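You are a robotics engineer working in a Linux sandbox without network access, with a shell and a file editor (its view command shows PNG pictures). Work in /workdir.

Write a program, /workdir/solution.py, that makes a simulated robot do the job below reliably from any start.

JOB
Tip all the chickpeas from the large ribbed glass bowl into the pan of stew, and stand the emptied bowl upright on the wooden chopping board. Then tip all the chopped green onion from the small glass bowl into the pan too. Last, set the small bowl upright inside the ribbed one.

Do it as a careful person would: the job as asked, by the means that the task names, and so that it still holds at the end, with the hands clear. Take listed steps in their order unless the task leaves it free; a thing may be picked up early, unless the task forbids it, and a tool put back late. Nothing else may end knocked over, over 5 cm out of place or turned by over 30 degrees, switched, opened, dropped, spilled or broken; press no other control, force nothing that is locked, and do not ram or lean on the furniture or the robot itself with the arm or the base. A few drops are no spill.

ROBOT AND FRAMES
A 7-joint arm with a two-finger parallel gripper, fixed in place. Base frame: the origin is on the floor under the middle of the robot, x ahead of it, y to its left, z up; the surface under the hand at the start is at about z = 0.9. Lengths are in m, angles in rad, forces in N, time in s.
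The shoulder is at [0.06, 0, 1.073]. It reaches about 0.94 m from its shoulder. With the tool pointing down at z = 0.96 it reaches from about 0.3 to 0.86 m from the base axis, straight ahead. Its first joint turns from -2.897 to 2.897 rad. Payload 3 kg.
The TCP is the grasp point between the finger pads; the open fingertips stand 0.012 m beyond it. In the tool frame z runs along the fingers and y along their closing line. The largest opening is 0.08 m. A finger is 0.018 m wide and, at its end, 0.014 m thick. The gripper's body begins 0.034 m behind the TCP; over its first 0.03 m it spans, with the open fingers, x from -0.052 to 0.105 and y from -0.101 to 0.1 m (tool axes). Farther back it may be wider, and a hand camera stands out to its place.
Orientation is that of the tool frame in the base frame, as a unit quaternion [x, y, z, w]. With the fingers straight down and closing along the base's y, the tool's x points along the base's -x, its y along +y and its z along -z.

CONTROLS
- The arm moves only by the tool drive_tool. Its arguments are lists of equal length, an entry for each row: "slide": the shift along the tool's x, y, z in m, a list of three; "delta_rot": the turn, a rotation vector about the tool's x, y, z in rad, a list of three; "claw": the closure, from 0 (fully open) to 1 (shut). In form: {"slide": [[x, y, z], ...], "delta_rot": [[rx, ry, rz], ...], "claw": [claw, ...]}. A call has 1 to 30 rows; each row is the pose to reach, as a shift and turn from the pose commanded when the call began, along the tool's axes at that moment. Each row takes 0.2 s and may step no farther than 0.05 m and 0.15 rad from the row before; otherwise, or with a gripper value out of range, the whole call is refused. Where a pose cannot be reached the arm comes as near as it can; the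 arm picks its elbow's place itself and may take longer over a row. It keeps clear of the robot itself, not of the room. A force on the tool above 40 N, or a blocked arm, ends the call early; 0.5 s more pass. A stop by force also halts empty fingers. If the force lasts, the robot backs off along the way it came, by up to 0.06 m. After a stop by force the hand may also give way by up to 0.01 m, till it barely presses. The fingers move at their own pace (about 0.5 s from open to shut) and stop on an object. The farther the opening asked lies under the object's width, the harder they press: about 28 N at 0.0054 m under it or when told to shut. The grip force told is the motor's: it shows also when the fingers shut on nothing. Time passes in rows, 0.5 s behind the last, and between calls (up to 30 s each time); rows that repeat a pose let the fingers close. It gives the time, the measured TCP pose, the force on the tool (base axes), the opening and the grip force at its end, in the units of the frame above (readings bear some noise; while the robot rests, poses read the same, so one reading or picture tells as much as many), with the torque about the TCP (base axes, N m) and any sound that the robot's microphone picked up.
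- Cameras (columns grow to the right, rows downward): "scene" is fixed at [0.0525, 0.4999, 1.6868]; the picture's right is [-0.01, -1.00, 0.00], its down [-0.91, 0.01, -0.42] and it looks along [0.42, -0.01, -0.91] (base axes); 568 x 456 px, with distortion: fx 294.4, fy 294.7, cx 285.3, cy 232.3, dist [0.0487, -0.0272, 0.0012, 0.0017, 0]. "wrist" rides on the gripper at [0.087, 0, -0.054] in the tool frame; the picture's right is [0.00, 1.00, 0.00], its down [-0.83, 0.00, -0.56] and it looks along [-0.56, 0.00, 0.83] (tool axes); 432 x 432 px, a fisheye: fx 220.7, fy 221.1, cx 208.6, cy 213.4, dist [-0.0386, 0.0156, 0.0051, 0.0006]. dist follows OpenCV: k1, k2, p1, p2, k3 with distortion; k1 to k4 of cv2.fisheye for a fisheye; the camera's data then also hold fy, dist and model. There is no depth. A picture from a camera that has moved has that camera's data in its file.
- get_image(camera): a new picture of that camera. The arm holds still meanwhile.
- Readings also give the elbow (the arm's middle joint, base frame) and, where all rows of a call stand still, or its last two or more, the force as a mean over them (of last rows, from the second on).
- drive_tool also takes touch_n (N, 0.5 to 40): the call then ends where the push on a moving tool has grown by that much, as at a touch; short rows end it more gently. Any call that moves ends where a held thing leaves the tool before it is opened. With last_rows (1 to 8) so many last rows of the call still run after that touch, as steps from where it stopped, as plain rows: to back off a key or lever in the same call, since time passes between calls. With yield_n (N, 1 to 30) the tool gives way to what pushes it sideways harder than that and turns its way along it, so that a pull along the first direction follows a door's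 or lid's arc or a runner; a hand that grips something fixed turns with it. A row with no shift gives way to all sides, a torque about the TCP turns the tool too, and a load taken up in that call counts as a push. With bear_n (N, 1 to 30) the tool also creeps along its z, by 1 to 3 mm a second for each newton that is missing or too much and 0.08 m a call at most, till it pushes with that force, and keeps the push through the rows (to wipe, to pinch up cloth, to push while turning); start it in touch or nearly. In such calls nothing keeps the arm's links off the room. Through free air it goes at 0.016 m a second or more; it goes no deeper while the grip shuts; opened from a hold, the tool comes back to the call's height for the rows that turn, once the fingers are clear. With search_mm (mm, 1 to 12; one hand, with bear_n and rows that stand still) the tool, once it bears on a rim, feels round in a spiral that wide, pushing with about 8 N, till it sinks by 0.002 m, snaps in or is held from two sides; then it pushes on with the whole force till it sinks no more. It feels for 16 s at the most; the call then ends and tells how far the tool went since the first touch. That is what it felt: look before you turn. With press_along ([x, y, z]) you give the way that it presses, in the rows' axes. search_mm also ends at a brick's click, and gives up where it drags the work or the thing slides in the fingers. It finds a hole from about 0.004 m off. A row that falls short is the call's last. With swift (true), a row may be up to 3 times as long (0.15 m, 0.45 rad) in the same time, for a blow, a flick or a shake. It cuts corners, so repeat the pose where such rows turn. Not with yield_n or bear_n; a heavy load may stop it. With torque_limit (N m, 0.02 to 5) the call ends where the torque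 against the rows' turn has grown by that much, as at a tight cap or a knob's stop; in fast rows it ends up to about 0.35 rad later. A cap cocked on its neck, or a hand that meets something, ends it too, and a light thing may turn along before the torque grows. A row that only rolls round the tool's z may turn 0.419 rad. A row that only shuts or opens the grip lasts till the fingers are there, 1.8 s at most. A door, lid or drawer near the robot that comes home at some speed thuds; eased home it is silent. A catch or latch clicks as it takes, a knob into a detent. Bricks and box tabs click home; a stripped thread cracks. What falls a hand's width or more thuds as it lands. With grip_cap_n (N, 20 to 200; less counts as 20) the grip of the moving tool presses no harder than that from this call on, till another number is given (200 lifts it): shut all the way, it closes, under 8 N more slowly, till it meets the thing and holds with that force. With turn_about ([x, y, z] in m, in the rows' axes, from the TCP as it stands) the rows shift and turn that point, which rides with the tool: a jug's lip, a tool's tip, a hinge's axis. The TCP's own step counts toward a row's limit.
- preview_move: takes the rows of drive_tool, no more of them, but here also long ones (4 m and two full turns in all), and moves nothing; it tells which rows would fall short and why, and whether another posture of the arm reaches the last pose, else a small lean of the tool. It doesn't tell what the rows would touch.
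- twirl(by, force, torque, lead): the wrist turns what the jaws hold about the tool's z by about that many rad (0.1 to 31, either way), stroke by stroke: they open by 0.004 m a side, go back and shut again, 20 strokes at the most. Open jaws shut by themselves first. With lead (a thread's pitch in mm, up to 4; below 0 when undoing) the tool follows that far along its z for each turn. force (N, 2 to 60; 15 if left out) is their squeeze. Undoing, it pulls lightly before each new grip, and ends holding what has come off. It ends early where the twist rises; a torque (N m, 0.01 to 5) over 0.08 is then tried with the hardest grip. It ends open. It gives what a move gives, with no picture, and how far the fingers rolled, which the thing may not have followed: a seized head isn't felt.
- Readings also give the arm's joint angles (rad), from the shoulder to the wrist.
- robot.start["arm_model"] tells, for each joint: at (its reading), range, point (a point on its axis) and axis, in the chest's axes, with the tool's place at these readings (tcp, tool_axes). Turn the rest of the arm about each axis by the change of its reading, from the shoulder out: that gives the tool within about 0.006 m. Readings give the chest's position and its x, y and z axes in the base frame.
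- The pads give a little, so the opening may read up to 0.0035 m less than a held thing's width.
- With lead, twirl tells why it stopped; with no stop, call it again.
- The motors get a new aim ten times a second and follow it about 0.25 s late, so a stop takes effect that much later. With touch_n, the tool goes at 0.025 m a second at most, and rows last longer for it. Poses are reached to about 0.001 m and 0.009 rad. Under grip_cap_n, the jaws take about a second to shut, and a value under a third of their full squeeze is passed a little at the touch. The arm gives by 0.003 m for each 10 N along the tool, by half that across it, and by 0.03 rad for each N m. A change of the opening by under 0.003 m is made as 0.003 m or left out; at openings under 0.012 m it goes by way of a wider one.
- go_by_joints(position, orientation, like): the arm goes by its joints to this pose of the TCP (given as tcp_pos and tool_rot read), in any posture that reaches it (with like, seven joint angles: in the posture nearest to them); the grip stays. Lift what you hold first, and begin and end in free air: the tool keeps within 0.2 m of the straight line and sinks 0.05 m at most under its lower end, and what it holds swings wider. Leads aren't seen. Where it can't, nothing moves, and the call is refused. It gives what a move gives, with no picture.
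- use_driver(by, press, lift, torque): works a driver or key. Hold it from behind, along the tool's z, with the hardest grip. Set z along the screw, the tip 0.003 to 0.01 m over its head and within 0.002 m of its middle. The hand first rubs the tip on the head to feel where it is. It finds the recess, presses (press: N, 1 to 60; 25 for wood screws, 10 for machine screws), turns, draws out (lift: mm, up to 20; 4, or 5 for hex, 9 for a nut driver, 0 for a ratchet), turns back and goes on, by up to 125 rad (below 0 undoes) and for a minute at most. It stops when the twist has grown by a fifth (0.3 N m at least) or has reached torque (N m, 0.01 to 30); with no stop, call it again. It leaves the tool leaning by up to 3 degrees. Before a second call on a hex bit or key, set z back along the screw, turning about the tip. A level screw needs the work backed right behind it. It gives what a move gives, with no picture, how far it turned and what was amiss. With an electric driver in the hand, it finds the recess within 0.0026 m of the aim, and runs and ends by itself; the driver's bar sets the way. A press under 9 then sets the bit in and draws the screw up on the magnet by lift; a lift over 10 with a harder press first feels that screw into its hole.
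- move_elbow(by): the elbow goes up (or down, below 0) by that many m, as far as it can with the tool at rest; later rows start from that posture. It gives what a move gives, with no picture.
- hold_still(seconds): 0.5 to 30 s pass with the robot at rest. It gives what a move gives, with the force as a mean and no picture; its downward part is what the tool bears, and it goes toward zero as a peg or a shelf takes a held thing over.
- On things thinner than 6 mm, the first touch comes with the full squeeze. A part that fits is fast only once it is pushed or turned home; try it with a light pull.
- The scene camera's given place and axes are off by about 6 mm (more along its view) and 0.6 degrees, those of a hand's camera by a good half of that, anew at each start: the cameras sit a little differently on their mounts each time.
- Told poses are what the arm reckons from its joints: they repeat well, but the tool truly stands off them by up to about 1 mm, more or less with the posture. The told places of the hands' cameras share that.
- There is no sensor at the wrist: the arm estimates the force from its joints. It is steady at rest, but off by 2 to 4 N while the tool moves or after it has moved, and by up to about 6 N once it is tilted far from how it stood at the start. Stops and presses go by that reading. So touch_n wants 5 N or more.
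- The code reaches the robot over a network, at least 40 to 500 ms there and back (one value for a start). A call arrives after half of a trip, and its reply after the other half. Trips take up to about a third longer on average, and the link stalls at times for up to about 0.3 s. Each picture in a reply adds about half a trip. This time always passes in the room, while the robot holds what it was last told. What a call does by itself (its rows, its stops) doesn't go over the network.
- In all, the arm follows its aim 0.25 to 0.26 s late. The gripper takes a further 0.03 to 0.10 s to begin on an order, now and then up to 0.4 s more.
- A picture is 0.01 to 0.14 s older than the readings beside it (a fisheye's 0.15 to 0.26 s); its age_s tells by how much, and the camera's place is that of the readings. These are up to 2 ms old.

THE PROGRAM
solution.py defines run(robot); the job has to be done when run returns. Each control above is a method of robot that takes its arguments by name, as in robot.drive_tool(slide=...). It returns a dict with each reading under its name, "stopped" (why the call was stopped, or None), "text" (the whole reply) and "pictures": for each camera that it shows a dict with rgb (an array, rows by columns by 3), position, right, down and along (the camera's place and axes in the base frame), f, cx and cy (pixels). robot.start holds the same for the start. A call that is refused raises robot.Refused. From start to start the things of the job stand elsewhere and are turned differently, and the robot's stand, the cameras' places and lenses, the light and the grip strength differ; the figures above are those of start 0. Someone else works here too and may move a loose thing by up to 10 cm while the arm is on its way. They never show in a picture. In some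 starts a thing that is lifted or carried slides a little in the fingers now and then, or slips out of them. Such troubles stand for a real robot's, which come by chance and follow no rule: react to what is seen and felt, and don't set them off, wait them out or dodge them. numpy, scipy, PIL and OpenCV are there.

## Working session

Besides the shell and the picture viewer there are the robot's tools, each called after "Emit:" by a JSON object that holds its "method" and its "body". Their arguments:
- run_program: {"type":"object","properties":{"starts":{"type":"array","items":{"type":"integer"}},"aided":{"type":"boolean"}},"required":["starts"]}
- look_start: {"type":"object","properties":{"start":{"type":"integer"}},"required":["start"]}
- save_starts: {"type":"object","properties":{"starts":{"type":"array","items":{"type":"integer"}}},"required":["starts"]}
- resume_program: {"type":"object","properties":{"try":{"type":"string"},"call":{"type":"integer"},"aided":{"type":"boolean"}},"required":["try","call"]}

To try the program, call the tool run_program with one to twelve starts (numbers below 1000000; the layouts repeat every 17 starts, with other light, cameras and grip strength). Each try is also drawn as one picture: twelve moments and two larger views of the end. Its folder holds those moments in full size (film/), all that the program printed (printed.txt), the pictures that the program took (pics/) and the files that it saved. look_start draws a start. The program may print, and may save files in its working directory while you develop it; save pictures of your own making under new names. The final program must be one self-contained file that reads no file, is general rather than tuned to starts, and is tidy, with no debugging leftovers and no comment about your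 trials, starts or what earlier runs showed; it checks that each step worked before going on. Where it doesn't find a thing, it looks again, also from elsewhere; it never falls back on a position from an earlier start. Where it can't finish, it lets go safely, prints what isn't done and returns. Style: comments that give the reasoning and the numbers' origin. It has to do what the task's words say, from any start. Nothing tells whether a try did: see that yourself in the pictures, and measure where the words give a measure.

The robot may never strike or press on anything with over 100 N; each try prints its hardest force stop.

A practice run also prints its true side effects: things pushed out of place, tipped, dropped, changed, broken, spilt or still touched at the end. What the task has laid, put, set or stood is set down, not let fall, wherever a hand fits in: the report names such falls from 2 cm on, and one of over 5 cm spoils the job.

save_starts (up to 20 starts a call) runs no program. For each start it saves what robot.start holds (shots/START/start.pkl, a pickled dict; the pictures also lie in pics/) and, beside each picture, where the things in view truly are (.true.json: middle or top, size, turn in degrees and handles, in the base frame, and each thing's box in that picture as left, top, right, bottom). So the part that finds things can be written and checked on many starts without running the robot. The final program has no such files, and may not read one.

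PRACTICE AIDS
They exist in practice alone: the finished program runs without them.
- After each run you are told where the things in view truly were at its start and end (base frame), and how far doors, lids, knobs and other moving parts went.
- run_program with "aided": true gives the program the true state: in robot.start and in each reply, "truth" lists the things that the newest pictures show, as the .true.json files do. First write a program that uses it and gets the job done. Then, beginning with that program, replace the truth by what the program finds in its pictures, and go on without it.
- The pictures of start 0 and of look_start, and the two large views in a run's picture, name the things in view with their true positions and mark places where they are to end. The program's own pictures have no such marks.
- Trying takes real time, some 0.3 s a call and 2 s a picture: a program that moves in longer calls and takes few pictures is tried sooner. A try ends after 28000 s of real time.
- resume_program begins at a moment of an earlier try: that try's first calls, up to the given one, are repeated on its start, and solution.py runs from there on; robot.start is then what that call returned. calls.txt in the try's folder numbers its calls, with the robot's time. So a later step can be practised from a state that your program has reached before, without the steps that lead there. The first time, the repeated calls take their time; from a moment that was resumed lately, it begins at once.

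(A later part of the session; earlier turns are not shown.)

```bash
cd /workdir/dev && ls -la && cat p0_head.py p1_plan.py
```

```text
total 112
drwxr-xr-x 2 agent agent  4096 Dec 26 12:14 .
drwxr-xr-x 7 agent agent  4096 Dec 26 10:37 ..
-rw-r--r-- 1 agent agent  2856 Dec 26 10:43 base.py
-rw-r--r-- 1 agent agent   870 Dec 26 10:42 cam.py
-rw-r--r-- 1 agent agent  1214 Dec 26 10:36 e1.py
-rw-r--r-- 1 agent agent   600 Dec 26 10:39 e2.py
-rw-r--r-- 1 agent agent  1122 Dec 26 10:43 e3.py
-rw-r--r-- 1 agent agent   870 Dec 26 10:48 e4.py
-rw-r--r-- 1 agent agent  2322 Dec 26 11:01 e5.py
-rw-r--r-- 1 agent agent  4304 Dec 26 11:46 e6.py
-rw-r--r-- 1 agent agent   811 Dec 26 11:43 e7.py
-rw-r--r-- 1 agent agent  1339 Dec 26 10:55 fitik.py
-rw-r--r-- 1 agent agent  1073 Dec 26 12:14 lib.py
-rw-r--r-- 1 agent agent   698 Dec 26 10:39 mont.py
-rw-r--r-- 1 agent agent   362 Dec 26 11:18 ms.py
-rw-r--r-- 1 agent agent  3107 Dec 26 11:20 p0_head.py
-rw-r--r-- 1 agent agent 13074 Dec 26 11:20 p1_plan.py
-rw-r--r-- 1 agent agent  2485 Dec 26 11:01 p2_arm.py
-rw-r--r-- 1 agent agent  3304 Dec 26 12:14 p3_see.py
-rw-r--r-- 1 agent agent  1583 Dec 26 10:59 simplan.py
-rw-r--r-- 1 agent agent   819 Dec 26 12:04 slides.py
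-rw-r--r-- 1 agent agent  2173 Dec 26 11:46 spy.py
-rw-r--r-- 1 agent agent  1016 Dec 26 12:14 t1.py
-rw-r--r-- 1 agent agent  1210 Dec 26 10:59 truthworld.py
from dataclasses import dataclass

import cv2
import numpy as np
from scipy import ndimage
from scipy.spatial.transform import Rotation

UP = np.array([0.0, 0.0, 1.0])
DOWN = np.diag([-1.0, 1.0, -1.0])  # the tool's axes, fingers straight down

# Heights and sizes of the things, in m.
COUNTER_Z = 0.900
BOARD_Z = 0.922
BOARD_SIZE = (0.751, 0.457)
PAN_RADIUS = 0.148
PAN_RIM_Z = 0.985
STEW_Z = 0.94


@dataclass(frozen=True)
class Bowl:
    """A bowl's shape, and how it is pinched: both are wider than the jaws open."""
    name: str
    outline: tuple      # (radius, depth under the rim) of the outside, rim first
    lean: float         # the wall's lean where the pads sit
    grip_radius: float  # middle of the wall at the TCP
    grip_depth: float   # TCP under the rim
    gap: float          # opening with which the fingers straddle the wall
    pour_tilt: float

    @property
    def radius(self):
        return self.outline[0][0]

    @property
    def height(self):
        return self.outline[-1][1]


RIBBED = Bowl("ribbed bowl", ((0.079, 0.0), (0.070, 0.030), (0.060, 0.052), (0.046, 0.070), (0.030, 0.081)),
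              np.radians(17), 0.0725, 0.016, 0.030, np.radians(116))
SMALL = Bowl("small bowl", ((0.052, 0.0), (0.051, 0.010), (0.043, 0.024), (0.036, 0.036), (0.025, 0.047)),
             np.radians(20), 0.0470, 0.007, 0.026, np.radians(122))


class Trouble(Exception):
    """A step did not work; the message says which."""


# ---------------------------------------------------------------- geometry

def turn(vector):
    """Rotation matrices for rotation vectors of any batch shape."""
    vector = np.asarray(vector, float)
    return Rotation.from_rotvec(vector.reshape(-1, 3)).as_matrix().reshape(vector.shape + (3,))


def turn_vector(matrix):
    return Rotation.from_matrix(matrix.reshape(-1, 3, 3)).as_rotvec().reshape(matrix.shape[:-1])


def about_z(angle):
    return turn(np.asarray(angle, float)[..., None] * UP)


def heading(angle):
    angle = np.asarray(angle, float)
    return np.stack([np.cos(angle), np.sin(angle), 0 * angle], -1)


def apply(matrix, vector):
    return (matrix @ np.asarray(vector, float)[..., None])[..., 0]


def transposed(matrix):
    return np.swapaxes(matrix, -1, -2)


def wrapped(angle, middle=0.0):
    return (angle - middle + np.pi) % (2 * np.pi) - np.pi + middle


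def at_height(point, z):
    return np.array([point[0], point[1], z])


def combinations(*choices):
    return [c.ravel() for c in np.meshgrid(*choices, indexing="ij")]


def grip_in_bowl(bowl, hand):
    """Tool pose in the bowl's frame (origin mid-rim, x towards the grip); hand = +-1 is the camera's side."""
    s, c = np.sin(bowl.lean), np.cos(bowl.lean)
    z = np.array([-s, 0.0, -c])
    y = hand * np.array([c, 0.0, -s])
    return np.array([bowl.grip_radius, 0.0, -bowl.grip_depth]), np.column_stack([np.cross(y, z), y, z])


def rings(outline, count=12):
    """Points round a bowl, in its frame."""
    around = heading(np.arange(count) * 2 * np.pi / count)
    return np.concatenate([radius * around - depth * UP for radius, depth in outline])


# ---------------------------------------------------------------- planning

SHOULDER_XY = np.array([0.06, 0.0, 0.0])
POLE_XY = np.array([-0.16, 0.172])  # the camera pole on the robot's own stand
TALL_Z = 1.25                       # over the tallest kitchen things (bottles, 0.335 m)
ROLL_MIDDLE = -np.pi / 4            # middle of the last joint's range
UNFIT = 1000.0                      # the cost from which a plan must not be run

# Corners of the gripper's body and of the hand camera, in the tool's frame.
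HAND_POINTS = np.array(
    [(x, y, z) for x in (-0.03, 0.03) for y in (-0.101, -0.05, 0.0, 0.05, 0.101) for z in (-0.034, -0.10)]
    + [(x, y, z) for x, z in ((0.07, -0.034), (0.105, -0.034), (0.125, -0.08), (-0.052, -0.05))
       for y in (-0.025, 0.025)])


class Path:
    """A batch of tool paths: positions (candidates, steps, 3) and rotations (candidates, steps, 3, 3)."""

    def __init__(self, p, R):
        shape = np.broadcast_shapes(p.shape[:-1], R.shape[:-2])
        self.p, self.R = np.broadcast_to(p, shape + (3,)), np.broadcast_to(R, shape + (3, 3))

    def __add__(self, other):
        return Path(np.concatenate([self.p, other.p], -2), np.concatenate([self.R, other.R], -3))

    def __getitem__(self, index):
        return Path(self.p[index], self.R[index])

    @property
    def end(self):
        return self.p[..., -1, :], self.R[..., -1, :, :]


def straight(start, goal, steps=4):
    s = np.arange(1, steps + 1)[:, None] / steps
    (p0, R0), (p1, R1) = start, goal
    swing = turn_vector(transposed(R0) @ R1)
    return Path(p0[..., None, :] + s * (p1 - p0)[..., None, :], R0[..., None, :, :] @ turn(s * swing[..., None, :]))


def sweep(start, goal, steps=14):
    """An arc round the shoulder.  The tool's yaw goes the way that the last joint allows, and apart
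    from its lean, so a bowl that is level at both ends is level all the way."""
    def split(p, R):
        x, y = p[..., 0] - SHOULDER_XY[0], p[..., 1]
        azimuth, M = np.arctan2(y, x), R @ DOWN
        yaw = np.arctan2(M[..., 1, 0] - M[..., 0, 1], M[..., 0, 0] + M[..., 1, 1])
        values = azimuth, np.hypot(x, y), p[..., 2], wrapped(azimuth - yaw, ROLL_MIDDLE)
        return np.stack(np.broadcast_arrays(*values), -1), turn_vector(about_z(-yaw) @ M)

    s = np.arange(1, steps + 1)[:, None] / steps
    polar, lean = (a[..., None, :] + s * (b - a)[..., None, :] for a, b in zip(split(*start), split(*goal)))
    azimuth, reach, z, roll = np.moveaxis(polar, -1, 0)
    return Path(SHOULDER_XY + reach[..., None] * heading(azimuth) + z[..., None] * UP,
                about_z(azimuth - roll) @ turn(lean) @ DOWN)


class Kinematics:
    """The arm's model.  Rows are tracked with least joint motion, which `follow` reproduces."""

    def __init__(self, start):
        model, chest = start["arm_model"], np.array(start["chest position"])
        self.at, self.range = np.array(model["at"]), np.array(model["range"])
        self.points, self.tcp = np.array(model["point"]) + chest, np.array(model["tcp"]) + chest
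        self.axes = np.array(model["axis"]) / np.linalg.norm(model["axis"], axis=1)[:, None]
        self.tool = np.array(model["tool_axes"]).T

    def forward(self, q):
        R, t = np.tile(np.eye(3), (len(q), 1, 1)), np.zeros((len(q), 3))
        points, axes = [], []
        for i in range(7):
            points.append(R @ self.points[i] + t)
            axes.append(R @ self.axes[i])
            R = R @ turn((q[:, i] - self.at[i])[:, None] * self.axes[i])
            t = points[-1] - R @ self.points[i]
        return R @ self.tcp + t, R @ self.tool, np.stack(points, 1), np.stack(axes, 1)

    def follow(self, q, path):
        """Joint angles, joint points and axes, and the miss in m, at each step of each path."""
        q = np.broadcast_to(q, (len(path.p), 7))
        p, R, points, axes = self.forward(q)
        trace = []
        for k in range(path.p.shape[1]):
            for _ in range(3):
                error = np.hstack([path.p[:, k] - p, turn_vector(path.R[:, k] @ transposed(R))])
                Jt = np.concatenate([np.cross(axes, p[:, None] - points), axes], 2)
                step = apply(Jt, np.linalg.solve(transposed(Jt) @ Jt + 2e-4 * np.eye(6), error[..., None])[..., 0])
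                q = q + step / np.maximum(1, np.abs(step).max(1, keepdims=True) / 0.5)
                p, R, points, axes = self.forward(q)
            trace.append((q, points, axes, np.linalg.norm(path.p[:, k] - p, axis=1)))
        return [np.stack(column, 1) for column in zip(*trace)]


CELL = 0.01
GRID = np.arange(-1.2, 1.2, CELL)
GRID_XY = np.stack(np.meshgrid(GRID, GRID, indexing="ij"), -1)


def disc(centre, radius):
    return np.linalg.norm(GRID_XY - np.asarray(centre)[:2], axis=-1) <= radius


def cell_values(grid, points):
    index = np.clip(np.rint((points[..., :2] - GRID[0]) / CELL).astype(int), 0, len(GRID) - 1)
    return grid[index[..., 0], index[..., 1]]


class Room:
    """What the arm must keep off.  `top` holds the heights of the things that were seen.  Outside the
    work area (robot, board, pan and what lies between them) anything up to TALL_Z may stand."""
    LINK_RADIUS = 0.065

    def __init__(self, top, work_area):
        self.near_top, self.far_top = (
            cv2.dilate(top, cv2.getStructuringElement(cv2.MORPH_ELLIPSE, (n, n))) for n in (3, 15))
        hull = np.zeros(top.shape, np.uint8)
        cv2.fillConvexPoly(hull, cv2.convexHull(cv2.findNonZero((work_area | disc((0, 0), 0.25)).astype(np.uint8))), 1)
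        self.outside = (ndimage.distance_transform_edt(1 - hull) - ndimage.distance_transform_edt(hull)) * CELL

    def cost(self, hand, links):
        """Cost per candidate of hand points and link centres, each (candidates, steps, n, 3)."""
        cost = 0.0
        for points, radius, top, wish in ((hand, 0.0, self.near_top, 0.02), (links, self.LINK_RADIUS, self.far_top, 0.05)):
            low = points[..., 2] - radius
            clear = (low - cell_values(top, points)).min((1, 2))
            stray = np.minimum(cell_values(self.outside, points) + radius, TALL_Z - low).max((1, 2))
            pole = (np.linalg.norm(points[..., :2] - POLE_XY, axis=-1) - radius).min((1, 2))
            cost = (cost + UNFIT * ((clear < 0) | (pole < 0.04)) + 4 * shortfall(clear, wish) + 4 * shortfall(pole, 0.12)
                    + (np.maximum(stray, 0) / 0.035) ** 2)
        return cost


def shortfall(value, wish):
    """0 where the value is as large as wished, rising to 1 where it is 0."""
    return np.maximum(1 - value / wish, 0) ** 2


def path_cost(arm, room, path, q=None, load=None):
    """How awkward or risky each path is, and the postures in which they end.
    `load` holds points of a carried bowl in the tool's frame."""
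    q = arm.joints if q is None else q
    Q, joints, axes, miss = arm.kinematics.follow(q, path)
    low, high = arm.kinematics.range.T
    low, high = low.copy(), high.copy()
    low[3] = 0.47   # here the elbow is straight
    high[5] = 2.7   # folded further, the hand brings its load against the forearm
    margin = np.minimum(Q - low, high - Q).min(1)
    travel = np.abs(np.diff(Q, axis=1, prepend=np.broadcast_to(q, Q[:, 0].shape)[:, None])).sum((1, 2))
    cost = (UNFIT * ((miss.max(1) > 0.004) | (margin.min(1) < 0.06))
            + 8 * shortfall(margin, 0.5).sum(1) + 0.12 * travel)

    shoulder, elbow, wrist = joints[:, :, 1], joints[:, :, 3], joints[:, :, 5]
    links = [(shoulder + elbow) / 2, elbow + 0.04 * axes[:, :, 3], elbow - 0.04 * axes[:, :, 3]]
    links += [elbow + s * (wrist - elbow) for s in (0.25, 0.5, 0.75, 1.0)]
    links += [wrist + 0.06 * axes[:, :, 5] - back * axes[:, :, 4] for back in (0.0, 0.1)]  # the forearm's side plate
    links += [path.p - back * path.R[..., 2] for back in (0.13, 0.19, 0.25)]
    local = HAND_POINTS if load is None else np.vstack([HAND_POINTS, load])
    hand = path.p[:, :, None] + local @ transposed(path.R)
    return cost + room.cost(hand, np.stack(links, 2)), Q[:, -1]


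def cheapest(cost, what):
    best = int(np.argmin(cost))
    if cost[best] >= UNFIT:
        raise Trouble(f"no safe way to {what}")
    return best


class Hold:
    """A bowl in the fingers: the tool's pose in the bowl's frame."""

    def __init__(self, bowl, hand):
        self.bowl, self.hand = bowl, hand
        self.p, self.R = grip_in_bowl(bowl, hand)

    def tool_pose(self, rim_centre, attitude):
        return rim_centre + apply(attitude, self.p), attitude @ self.R

    def bowl_pose(self, p, R):
        attitude = R @ self.R.T
        return p - apply(attitude, self.p), attitude

    @property
    def load(self):
        return (rings(self.bowl.outline[::2], 8) - self.p) @ self.R


SIDES = np.arange(24) * np.pi / 12  # the sides of a bowl from which it may be held
POUR_STEPS = 12


def carry_height(bowl):
    """Rim height at which the foot passes 0.02 m over the pan's handle and the other bowl."""
    return 1.03 + 0.02 + bowl.height


def pour_paths(hold, pan):
    """Ways to tip the bowl over the pan, from level to its full tilt, and what each costs in itself.

    The food leaves over the rim at least a quarter turn from the fingers.  The lip stays 0.02 m over
    the pan's rim and short of its middle, as the food flies on a little; for a far pan it may also
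    lie up to 0.045 m nearer to the robot."""
    bowl = hold.bowl
    side, lip, nearer = combinations(SIDES, np.radians(np.arange(90, 271, 22.5)), [0.0, 0.025, 0.045])
    flow = heading(side + lip)
    outward = (pan - SHOULDER_XY) * [1, 1, 0]
    landing = at_height(pan, PAN_RIM_Z + 0.02) - nearer[:, None] * outward / np.linalg.norm(outward)
    tilt = np.linspace(0, bowl.pour_tilt, POUR_STEPS)
    radius, depth = np.array(bowl.outline).T
    belly = (np.outer(np.cos(tilt), depth) + np.outer(np.sin(tilt), radius - bowl.radius)).max(1)
    belly[0] = max(belly[0], carry_height(bowl) - PAN_RIM_Z - 0.02)
    ahead = bowl.radius * np.maximum(np.cos(tilt) - np.cos(np.pi / 4), 0) - 0.03
    lip_point = landing[:, None] + ahead[:, None] * flow[:, None] + belly[:, None] * UP
    tipped = turn(tilt[:, None] * np.cross(UP, flow)[:, None])
    rim_centre = lip_point - bowl.radius * apply(tipped, flow[:, None])
    p, R = hold.tool_pose(rim_centre, tipped @ about_z(side)[:, None])
    # Past the level the hand and wrist hang lower than the lip: the bowl rises to keep them over the pan.
    lowest = np.minimum((R[..., 2, :] @ HAND_POINTS.T).min(-1), -0.25 * R[..., 2, 2] - Room.LINK_RADIUS - 0.02)
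    rise = np.maximum(PAN_RIM_Z + 0.025 - p[..., 2] - lowest, 0)
    return Path(p + rise[..., None] * UP, R), (nearer / 0.03) ** 2 + 0.5 * np.sin(lip) ** 2 + rise.max(1) / 0.04


def plan_pour(arm, room, hold, pan, start, q):
    """The carry to the pan and the pour, from a lifted bowl."""
    pour, cost = pour_paths(hold, pan)
    carry = sweep(start, (pour.p[:, 0], pour.R[:, 0]), 10)
    cost = cost + path_cost(arm, room, carry + pour, q, hold.load)[0]
    best = int(np.argmin(cost))
    return cost[best], carry[best], pour[best]


def backed_off(pose, distance):
    p, R = pose
    return p - distance * R[..., 2], R


def raised(pose, height):
    return pose[0] + height * UP, pose[1]


def plan_grasp(arm, room, bowl, centre, pan):
    """The side and the hand for the pinch, chosen with the pour that has to follow in mind."""
    options = []
    for hand in (1, -1):
        hold = Hold(bowl, hand)
        grasp = hold.tool_pose(centre, about_z(SIDES))
        above = backed_off(grasp, 0.09)
        lifted = raised(grasp, carry_height(bowl) - centre[2])
        path = sweep(arm.pose, above) + straight(above, grasp) + straight(grasp, lifted)
        cost, q = path_cost(arm, room, path)
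        best = int(np.argmin(cost))
        later = plan_pour(arm, room, hold, pan, path[best].end, q[best])[0]
        options.append((cost[best] + later, hold, SIDES[best], cost[best], later))
    return options[cheapest([o[0] for o in options], f"take and tip the {bowl.name}")][1:]


CAMERA_IN_TOOL = np.array([0.087, 0.0, -0.054])
CAMERA_PITCH = np.arctan2(0.56, 0.83)


def plan_look(arm, room, target, height, turned_from=None):
    """A path that puts the hand camera straight above the target, where a glass rim shows best.
    With `turned_from`, the tool ends well turned from that orientation."""
    yaw, pitch, roll = combinations(SIDES, np.radians([12, 22, 32]), np.radians([-22, -11, 0, 11, 22]))
    R = about_z(yaw) @ turn(np.outer(roll, [1, 0, 0])) @ DOWN @ turn(np.outer(CAMERA_PITCH - pitch, [0, 1, 0]))
    path = sweep(arm.pose, (target + height * UP - R @ CAMERA_IN_TOOL, R))
    cost = path_cost(arm, room, path)[0] + 3 * (pitch - np.radians(15)) ** 2 + 3 * roll ** 2
    if turned_from is not None:
        cost += 4 * np.maximum(R[:, :, 1] @ turned_from[:, 1] + 0.5, 0)
    return path[cheapest(cost, "look from above")]


def survey_pose(azimuth):
    return SHOULDER_XY + 0.42 * heading(azimuth) + 1.36 * UP, about_z(azimuth) @ DOWN


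def survey_posture(azimuth):
    return [float(azimuth), -0.25, 0.0, 1.6, 0.0, 1.8, 0.0]
```

```bash
cd /workdir/dev && cat p2_arm.py p3_see.py truthworld.py e6.py spy.py lib.py
```

```text
# ---------------------------------------------------------------- moving

class Arm:
    """The robot's controls, with poses in the base frame."""

    def __init__(self, robot):
        self.robot, self.reading = robot, robot.start
        self.kinematics = Kinematics(robot.start)
        self.claw = 0.0

    @property
    def pose(self):
        return np.array(self.reading["tcp_pos"]), Rotation.from_quat(self.reading["tool_rot"]).as_matrix()

    @property
    def joints(self):
        return np.array(self.reading["joint angles"])

    def rows(self, path):
        p, R = self.pose
        return dict(slide=((path.p - p) @ R).tolist(), delta_rot=turn_vector(R.T @ path.R).tolist(),
                    claw=[self.claw] * len(path.p))

    def paced(self, path, step, swing):
        """The path in rows of at most `step` m and `swing` rad, eased at both ends."""
        p, R = self.pose
        p, R = np.vstack([p, path.p]), np.concatenate([R[None], path.R])
        turns = turn_vector(transposed(R[:-1]) @ R[1:])
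        lengths = np.maximum(np.linalg.norm(np.diff(p, axis=0), axis=1) / step, np.linalg.norm(turns, axis=1) / swing)
        marks = np.concatenate([[0], np.cumsum(lengths + 1e-6)])
        count = int(np.ceil(marks[-1])) + 2
        speeds = np.minimum(np.minimum(np.arange(count), np.arange(count)[::-1]) + 1, 3) / 3
        at = np.interp(np.cumsum(speeds) / speeds.sum() * marks[-1], marks, np.arange(len(marks)))
        k = np.minimum(at.astype(int), len(turns) - 1)
        part = (at - k)[:, None]
        return Path(p[k] + part * (p[k + 1] - p[k]), R[k] @ turn(part * turns[k]))

    def go(self, path, step=0.035, swing=0.11, **options):
        """Drive along a path.  Tells whether the tool got to its end."""
        rows = self.paced(path, step, swing)
        for first in range(0, len(rows.p), 30):
            part = rows[first:first + 30]
            self.reading = self.robot.drive_tool(**self.rows(part), **options)
            (p, R), (goal_p, goal_R) = self.pose, part.end
            if self.reading["stopped"] or np.linalg.norm(p - goal_p) > 0.008 or np.linalg.norm(turn_vector(R.T @ goal_R)) > 0.05:
                return False
        return True

    def set_opening(self, opening):
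        self.claw = 1 - opening / 0.08
        self.reading = self.robot.drive_tool(slide=[[0, 0, 0]], delta_rot=[[0, 0, 0]], claw=[self.claw])

    def wait(self, seconds=0.5):
        self.reading = self.robot.hold_still(seconds=seconds)


# ---------------------------------------------------------------- seeing

class View:
    """One picture with its camera.  For the hand camera it also knows what the hand hides, and takes
    `shift`, the error of the camera's given place in the tool's frame."""

    def __init__(self, picture, tool_pose=None, opening=0.08, shift=np.zeros(3)):
        self.lens, self.tool_pose, self.opening = picture, tool_pose, opening
        self.axes = np.array([picture["right"], picture["down"], picture["along"]])
        self.position = np.array(picture["position"]) + (0 if tool_pose is None else tool_pose[1] @ shift)
        self.log = np.log(picture["rgb"].astype(np.float32) + 8)  # the offset tames the grain in the dark

    def pixels(self, points):
        """Columns and rows of base-frame points, and whether they can be seen."""
        lens, k = self.lens, self.lens["dist"]
        x, y, z = np.moveaxis((points - self.position) @ self.axes.T, -1, 0)
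        off_axis = np.arctan2(np.hypot(x, y), z)
        if lens.get("model") == "fisheye":
            t2 = off_axis ** 2
            scale = off_axis * (1 + t2 * (k[0] + t2 * (k[1] + t2 * (k[2] + t2 * k[3])))) / (np.hypot(x, y) + 1e-9)
            u, v, seen = x * scale, y * scale, off_axis < 1.02  # the picture's circle ends soon after
        else:
            x, y = x / np.maximum(z, 1e-3), y / np.maximum(z, 1e-3)
            r2 = np.minimum(x * x + y * y, 4)
            scale = 1 + r2 * (k[0] + r2 * (k[1] + r2 * k[4]))
            u = x * scale + 2 * k[2] * x * y + k[3] * (r2 + 2 * x * x)
            v = y * scale + 2 * k[3] * x * y + k[2] * (r2 + 2 * y * y)
            seen = off_axis < 0.9
        u, v = lens["f"] * u + lens["cx"], lens.get("fy", lens["f"]) * v + lens["cy"]
        rows, columns = self.log.shape[:2]
        seen &= (u > 1) & (u < columns - 2) & (v > 1) & (v < rows - 2)
        if self.tool_pose is not None:
            seen &= ~self.behind_hand(points)
        return u.astype(np.float32), v.astype(np.float32), seen

    def behind_hand(self, points):
        p, R = self.tool_pose
        eye, ray = (self.position - p) @ R, (points - self.position) @ R
        body = -ray[..., 0] * 0.020 > ray[..., 2] * 0.045
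        # Where the line of sight meets the fingers' near faces; they widen towards the body.
        part = (0.009 - eye[0]) / np.minimum(ray[..., 0], -1e-6)
        y, z = np.abs(eye[1] + part * ray[..., 1]) - self.opening / 2, eye[2] + part * ray[..., 2]
        return body | ((part < 1) & (z < 0.017) & (y > -0.007) & (y < 0.021 + np.maximum(-z, 0)))

    def sample(self, points, image=None):
        u, v, seen = self.pixels(points)
        return cv2.remap(self.log if image is None else image, u, v, cv2.INTER_LINEAR), seen

    def plan_view(self, centre, half, cell):
        """The level square round `centre` as seen from above: points, log colours, and what is seen."""
        steps = np.arange(-round(half / cell), round(half / cell) + 1) * cell
        points = centre + np.stack(np.broadcast_arrays(steps[:, None], steps[None, :], 0.0), -1)
        return (points,) + self.sample(points)


def hues(log):
    """Redness and yellowness: log ratios of the channels, which do not depend on the brightness."""
    return log[..., 0] - log[..., 1], log[..., 1] - log[..., 2]
def world(T,W=None):
    W=dict(W or {})
    for x in T:
        if x['name']=='ribbed glass bowl': W['ribbed bowl']=at_height(x['centre'],BOARD_Z+RIBBED.height)
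        if x['name']=='small glass bowl': W['small bowl']=at_height(x['centre'],BOARD_Z+SMALL.height)
        if x['name']=='saute pan':
            W['pan']=at_height(np.array(x['centre'])-.088*heading(np.radians(x['yaw'])),PAN_RIM_Z); W['handle']=np.radians(x['yaw'])
        if x['name']=='bamboo chopping board': W['board']=(np.array(x['centre']),np.radians(x['yaw']))
    return W
def make_room(W,held):
    top=np.full(GRID_XY.shape[:2],COUNTER_Z+.01,np.float32)
    c,y=W['board']; L=(GRID_XY-c[:2])@about_z(y)[:2,:2]
    board=(np.abs(L)<=np.array(BOARD_SIZE)/2).all(-1)
    top[board]=BOARD_Z+.005
    top[(L[...,0]>-.07)&(L[...,0]<.06)&(L[...,1]>-.21)&(L[...,1]<-.02)]=.965
    top[disc(W['pan'],PAN_RADIUS)]=PAN_RIM_Z
    for d in np.arange(.15,.38,.01): top[disc(W['pan']+d*heading(W['handle']),.025)]=1.03
    top[disc(W['pan']-.17*heading(W['handle']),.05)]=.995
    for b in (RIBBED,SMALL):
        if b is not held: top[disc(W[b.name],b.radius)]=W[b.name][2]
    top[disc((0,0),.2)]=.8
    return Room(top,board|disc(W['pan'],.19))
import pickle,json
TN={'ribbed bowl':'ribbed glass bowl','small bowl':'small glass bowl'}
def run(robot):
    a=Arm(robot); W=world(robot.start['truth']); cnt=[0]; hold=None
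    def tr(b,tag,scene=False):
        nonlocal W
        a.wait(); r=robot.get_image(camera='wrist')
        if scene: robot.get_image(camera='scene')
        d=dict(r); d['hand']=hold and hold.hand
        pickle.dump(d,open(f'snap{cnt[0]:02d}_{b.name[0]}_{tag}.pkl','wb')); cnt[0]+=1
        t=[x for x in r['truth'] if x['name']==TN[b.name]]; t=t[0] if t else None
        l=a.reading
        if 0:
            if t:
                pc,att=hold.bowl_pose(*a.pose); d=(np.array(t['centre'])-(pc-att[:,2]*b.height/2))@att
            print(b.name[0],tag,l['time_s'],t and (t['tilt'],np.round(d*1000).astype(int).tolist(),t['foot_top_z']),'Fz',l['force'][2],l['opening'],l['finger_force'])
        return r['truth']
    def go(path,*x,**k):
        if not a.go(path,*x,**k) and 'touch_n' not in k: print('  NOT THERE',a.reading['text'].split('\n')[0][:70],[ (k,v) for k,v in a.reading.items() if 'sound' in k or 'short' in k])
    def survey(az):
        go(straight(a.pose,raised(a.pose,max(1.36-a.pose[0][2],0))))
        p,R=survey_pose(az)
        a.reading=robot.go_by_joints(position=p.tolist(),orientation=Rotation.from_matrix(R).as_quat().tolist(),like=survey_posture(az))
    azi=lambda p: np.arctan2(p[1],p[0]-.06)
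    survey(azi(W['pan'])); tr(RIBBED,'surveyp')
    survey(azi(W['board'][0])); tr(RIBBED,'surveyb')
    for b in (RIBBED,SMALL):
        hold=None
        if b is SMALL: go(straight(a.pose,raised(a.pose,.1)))
        room=make_room(W,b); c=W[b.name]
        go(plan_look(a,room,c+[.004,.006,0],.2)); W=world(tr(b,'look1'),W)
        if np.linalg.norm(W[b.name]-c)>.003: print('MOVED1',b.name,W[b.name]-c); c=W[b.name]
        go(plan_look(a,room,c,.2,a.pose[1])); W=world(tr(b,'look2'),W)
        if np.linalg.norm(W[b.name]-c)>.003: print('MOVED2',b.name,W[b.name]-c); c=W[b.name]
        hold,side,*_=plan_grasp(a,room,b,c,W['pan'])
        g=hold.tool_pose(c,about_z(side)); ab=backed_off(g,.09); lf=raised(g,carry_height(b)-c[2])
        a.claw=1-b.gap/.08
        go(sweep(a.pose,ab)); W=world(tr(b,'above'),W)
        if np.linalg.norm(W[b.name]-c)>.003:
            print('MOVED3',b.name,W[b.name]-c); c=W[b.name]; g=hold.tool_pose(c,about_z(side)); ab=backed_off(g,.09); lf=raised(g,carry_height(b)-c[2]); go(straight(a.pose,ab))
        go(straight(a.pose,g),.015); a.set_opening(0); a.wait()
        go(straight(a.pose,lf),.015); tr(b,'lift')
        if a.reading['opening']<.002: print('LOST'); return
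        _,carry,pour=plan_pour(a,room,hold,W['pan'],a.pose,a.joints)
        go(carry,.025,.08); tr(b,'over')
        if a.reading['opening']<.002: print('LOST'); return
        go(pour[1:5],.02,.07)
        go(pour[5:],.01,.035); tr(b,'tipped')
        go(pour[::-1][1:]); tr(b,'back')
        if a.reading['opening']<.002: print('LOST'); return
        if b is RIBBED:
            go(sweep(a.pose,lf)); go(straight(a.pose,raised(g,.012))); tr(b,'near')
            go(straight(a.pose,raised(g,-.008)),.0015,touch_n=5)
            a.set_opening(b.gap)
            go(straight(a.pose,backed_off(a.pose,.12))); W=world(tr(b,'off'),W)
            go(plan_look(a,room,W[b.name],.2)); hold=None; W=world(tr(b,'empty'),W)
        else:
            B=W['ribbed bowl']; tau=np.radians(13)
            att=about_z(SIDES)@turn([0,-tau,0])
            foot=at_height(B,.928)+apply(about_z(SIDES),[-.021,0,0])
            n=hold.tool_pose(foot+apply(att,[.025,0,b.height]),att); top=raised(n,.11)
            room=make_room({**W,'ribbed bowl':np.array([-1,-1,1]),'small bowl':np.array([-1,-1,1])},b)
            path=sweep(a.pose,top); cost=path_cost(a,room,path+straight(top,n))[0]; k=cheapest(cost,'nest')
            go(path[k]); W=world(tr(b,'overnest'),W); n=(n[0][k],n[1][k])
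            if np.linalg.norm(W['ribbed bowl']-B)>.003: print('MOVED4',W['ribbed bowl']-B)
            go(straight(a.pose,raised(n,.012)),.015)
            go(straight(a.pose,raised(n,-.008)),.0015,touch_n=5); pass
            a.set_opening(.013)
            go(straight(a.pose,raised(a.pose,.025)),.005);  go(straight(a.pose,raised(a.pose,.1)));  pass
            go(plan_look(a,room,B,.2)); hold=None; tr(b,'nested')

import pickle as _pk
class Spy:
    """Development only: logs every call, and what truly moves."""
    def __init__(s,robot):
        s.r=robot; s.start=robot.start; s.Refused=robot.Refused; s.n=0; s.pos={}; s.inhand=None; s.last=robot.start; s.log=[]
        s.see(robot.start,'start')
    def see(s,r,name):
        if 'tcp_pos' in r: s.last=r
        l=s.last; p=np.array(l['tcp_pos']); R=Rotation.from_quat(l['tool_rot']).as_matrix()
        s.log.append((s.n,name,{k:v for k,v in r.items() if k!='pictures'}))
        for k in r:
            if 'sound' in k or 'heard' in k or 'out of reach' in k: print('  #',s.n,l['time_s'],k[:12],r[k],l['joint angles'] if 'reach' in k else '')
        if r.get('stopped') and 'as much as was asked' not in r['stopped']: print('  #',s.n,'STOP',r['stopped'][:150])
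        if r.get('pictures') and name!='start':
            d=dict(r); d['reading']={k:v for k,v in l.items() if k!='pictures'}; _pk.dump(d,open(f'img{s.n:03d}.pkl','wb'))
        held=l['finger_force']>10
        for x in r.get('truth',[]):
            if 'centre' not in x or 'moves' in x: continue
            c=np.array(x['centre']); nm=x['name']; loc=(c-p)@R
            if 'glass bowl' in nm and held and (np.linalg.norm(loc)<.1 or s.inhand and s.inhand[0]==nm) and not (s.inhand and s.inhand[0]!=nm):
                if s.inhand is None or np.linalg.norm(loc-s.inhand[1])>.0045:
                    if s.inhand: print('  #',s.n,l['time_s'],'SLID',nm[:6],np.round((loc-s.inhand[1])*1e3),'tilt',x['tilt'],'z',c[2],'open',l['opening'])
                    s.inhand=(nm,loc)
                s.pos[nm]=c; continue
            if nm in s.pos and np.linalg.norm(c-s.pos[nm])>.007:
                print('  #',s.n,l['time_s'],'MOVED',nm,np.round(c-s.pos[nm],3),'tilt',x.get('tilt'),'tcp dist %.2f'%np.linalg.norm(c-p))
                s.pos[nm]=c
            s.pos.setdefault(nm,c)
        if not held: s.inhand=None
    def __getattr__(s,name):
        def f(**k):
            s.n+=1; r=getattr(s.r,name)(**k); s.see(r,name); return r
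        return f
_run=run
def run(robot):
    spy=Spy(robot)
    try: _run(spy)
    finally: _pk.dump(spy.log,open('log.pkl','wb'))
import sys,pickle,json,time,glob,os
sys.path.insert(0,'dev')
for f in ('p0_head','p1_plan','p2_arm','p3_see','truthworld'): exec(open(f'dev/{f}.py').read())
from mont import mont
np.set_printoptions(precision=2,suppress=True,linewidth=170)
CC=np.array([[0,1,0],[-.83,0,-.56],[-.56,0,.83]]); CC=CC/np.linalg.norm(CC,axis=1)[:,None]
def tool_of(c):
    R=np.array([c['right'],c['down'],c['along']]).T@CC
    return np.array(c['position'])-R@CAMERA_IN_TOOL,R
def pose_of(r): return np.array(r['tcp_pos']),Rotation.from_quat(r['tool_rot']).as_matrix()
def view_of(d,cam='wrist',opening=.08,**k):
    c=d['pictures'][cam]; r=d.get('reading',d)
    if cam=='scene': return View(c)
    return View(c,pose_of(r) if 'tcp_pos' in r else tool_of(c),r.get('opening',opening),**k)
def L(f): return pickle.load(open(f,'rb'))
def shots():
    for s in sorted(int(x) for x in os.listdir('shots')):
        T=json.load(open(f'shots/{s}/pics/000_scene.true.json'))['things']+json.load(open(f'shots/{s}/pics/000_wrist.true.json'))['things']
        yield s,L(f'shots/{s}/start.pkl'),world(T)
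```

```bash
cd /workdir && cat dev/mont.py dev/ms.py dev/t1.py; ls runs | head -50; ls runs/011_start7; ls shots/0 shots/0/pics; cat shots/0/pics/000_scene.true.json | head -c 3000
```

```text
import sys,pickle,numpy as np,cv2
from PIL import Image
def mont(ims,cols,out,scale=1):
    h=max(i.shape[0] for i in ims); w=max(i.shape[1] for i in ims)
    rows=-(-len(ims)//cols); a=np.zeros((rows*h,cols*w,3),np.uint8)
    for k,i in enumerate(ims):
        if i.ndim==2: i=np.dstack([i]*3)
        a[k//cols*h:k//cols*h+i.shape[0],k%cols*w:k%cols*w+i.shape[1]]=i
    if scale!=1: a=cv2.resize(a,None,fx=scale,fy=scale,interpolation=cv2.INTER_CUBIC if scale>1 else cv2.INTER_AREA)
    Image.fromarray(a).save(out)
if __name__=='__main__':
    out,cols,scale=sys.argv[1],int(sys.argv[2]),float(sys.argv[3])
    mont([np.array(Image.open(f).convert('RGB')) for f in sys.argv[4:]],cols,out,scale)
import sys,glob; sys.path.insert(0,'dev')
from mont import *
# usage: ms.py out cols scale files(pkl)
ims=[]
for f in sys.argv[4:]:
    d=pickle.load(open(f,'rb')); p=d['pictures']; im=list(p.values())[0]['rgb'].copy()
    cv2.putText(im,f.split('/')[-1][:-4],(5,425),0,.6,(255,255,0),2); ims.append(im)
mont(ims,int(sys.argv[2]),sys.argv[1],float(sys.argv[3]))
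exec(open('dev/lib.py').read())
rows={}
for s,st,W in shots():
  for cam in ('scene','wrist'):
    v=view_of(st,cam); c,y=W['board']
    pts,log,seen=v.plan_view(np.array([.2,0,.91]),1.,.01)
    lo=log.min(-1)[seen]; sel=log[seen][(lo>=np.percentile(lo,70))&(log[seen].max(-1)<np.log(258))]
    white=np.median(sel,0) if len(sel) else np.zeros(3); w=np.array(hues(white))
    rows.setdefault('white',[]).append(np.r_[w,white[1]])
    for n,P,r in (('wood',at_height(c+about_z(y)@[0,.12,0],.922),.06),('stew',at_height(W['pan'],.94),.07),('onion',at_height(W['small bowl'],.942),.015),('peas',at_height(W['ribbed bowl'],.96),.025),('herb',at_height(c+about_z(y)@[0,-.11,0],.94),.03),('panwall',at_height(W['pan']+.26*heading(W['handle']),1.01),.004)):
        p,l,sn=v.plan_view(P,r,.002)
        if sn.all(): m=np.median(l.reshape(-1,3),0)-white; rows.setdefault(n,[]).append(np.r_[hues(m),m[1]])
for n,r in rows.items():
    r=np.array(r); print(n,len(r),*[np.percentile(r[:,i],[0,5,50,95,100]) for i in range(3)])
002_start4
003_start1
004_start4
005_start2
006_start4
007_start0
007_start3
007_start5
007_start8
008_start7
009_start7
010_start1
011_start1
011_start10
011_start11
011_start13
011_start2
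011_start6
011_start7
011_start9
calls.txt
film
film.png
img004.pkl
img008.pkl
img011.pkl
img014.pkl
img017.pkl
img023.pkl
img027.pkl
img032.pkl
img035.pkl
img040.pkl
img045.pkl
img048.pkl
img052.pkl
img056.pkl
img059.pkl
img065.pkl
img069.pkl
img074.pkl
img077.pkl
img080.pkl
img088.pkl
log.pkl
pics
printed.txt
snap00_r_surveyp.pkl
snap01_r_surveyb.pkl
snap02_r_look1.pkl
snap03_r_look2.pkl
snap04_r_above.pkl
snap05_r_lift.pkl
snap06_r_over.pkl
snap07_r_tipped.pkl
snap08_r_back.pkl
snap09_r_near.pkl
snap10_r_off.pkl
snap11_r_empty.pkl
snap12_s_look1.pkl
snap13_s_look2.pkl
snap14_s_above.pkl
snap15_s_lift.pkl
snap16_s_over.pkl
snap17_s_tipped.pkl
snap18_s_back.pkl
snap19_s_overnest.pkl
snap20_s_nested.pkl
solution.py
shots/0:
pics
start.pkl

shots/0/pics:
000_scene.json
000_scene.png
000_scene.true.json
000_wrist.json
000_wrist.png
000_wrist.true.json
{"time_s": 0.0, "things": [{"name": "ribbed glass bowl", "centre": [0.494, 0.118, 0.963], "size": [0.159, 0.157, 0.081], "yaw": -112.0, "tilt": 0, "foot_top_z": [0.922, 1.003], "box": [392, 167, 454, 221]}, {"name": "saute pan", "centre": [0.378, 0.724, 0.966], "size": [0.582, 0.296, 0.123], "yaw": 34.0, "tilt": 0, "foot_top_z": [0.904, 1.027], "handles": [[0.523, 0.82, 1.005]], "box": [143, 155, 273, 341]}, {"name": "bamboo chopping board", "centre": [0.68, 0.265, 0.911], "size": [0.751, 0.457, 0.022], "yaw": -122.0, "tilt": 0, "foot_top_z": [0.9, 0.922], "box": [228, 77, 494, 275]}, {"name": "small glass bowl", "centre": [0.692, 0.367, 0.946], "size": [0.105, 0.103, 0.047], "yaw": -122.0, "tilt": 0, "foot_top_z": [0.922, 0.969], "box": [307, 132, 341, 162]}, {"name": "chickpea bowl", "top": [0.494, 0.118, 0.928], "size": [0.061, 0.061], "yaw": -112.0}]}
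```

View /workdir/start0/pics/000_scene.png

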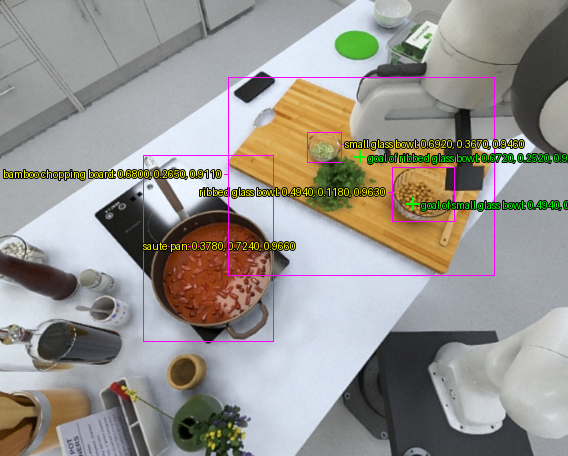

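```bash
cd /workdir && python dev/ms.py /tmp/a.png 4 0.9 runs/011_start{1,2,6,7}/snap00* runs/011_start{1,2,6,7}/snap01*  runs/011_start{9,10,11,13}/snap00* runs/011_start{9,10,11,13}/snap01*
```

```text
(no output)
```

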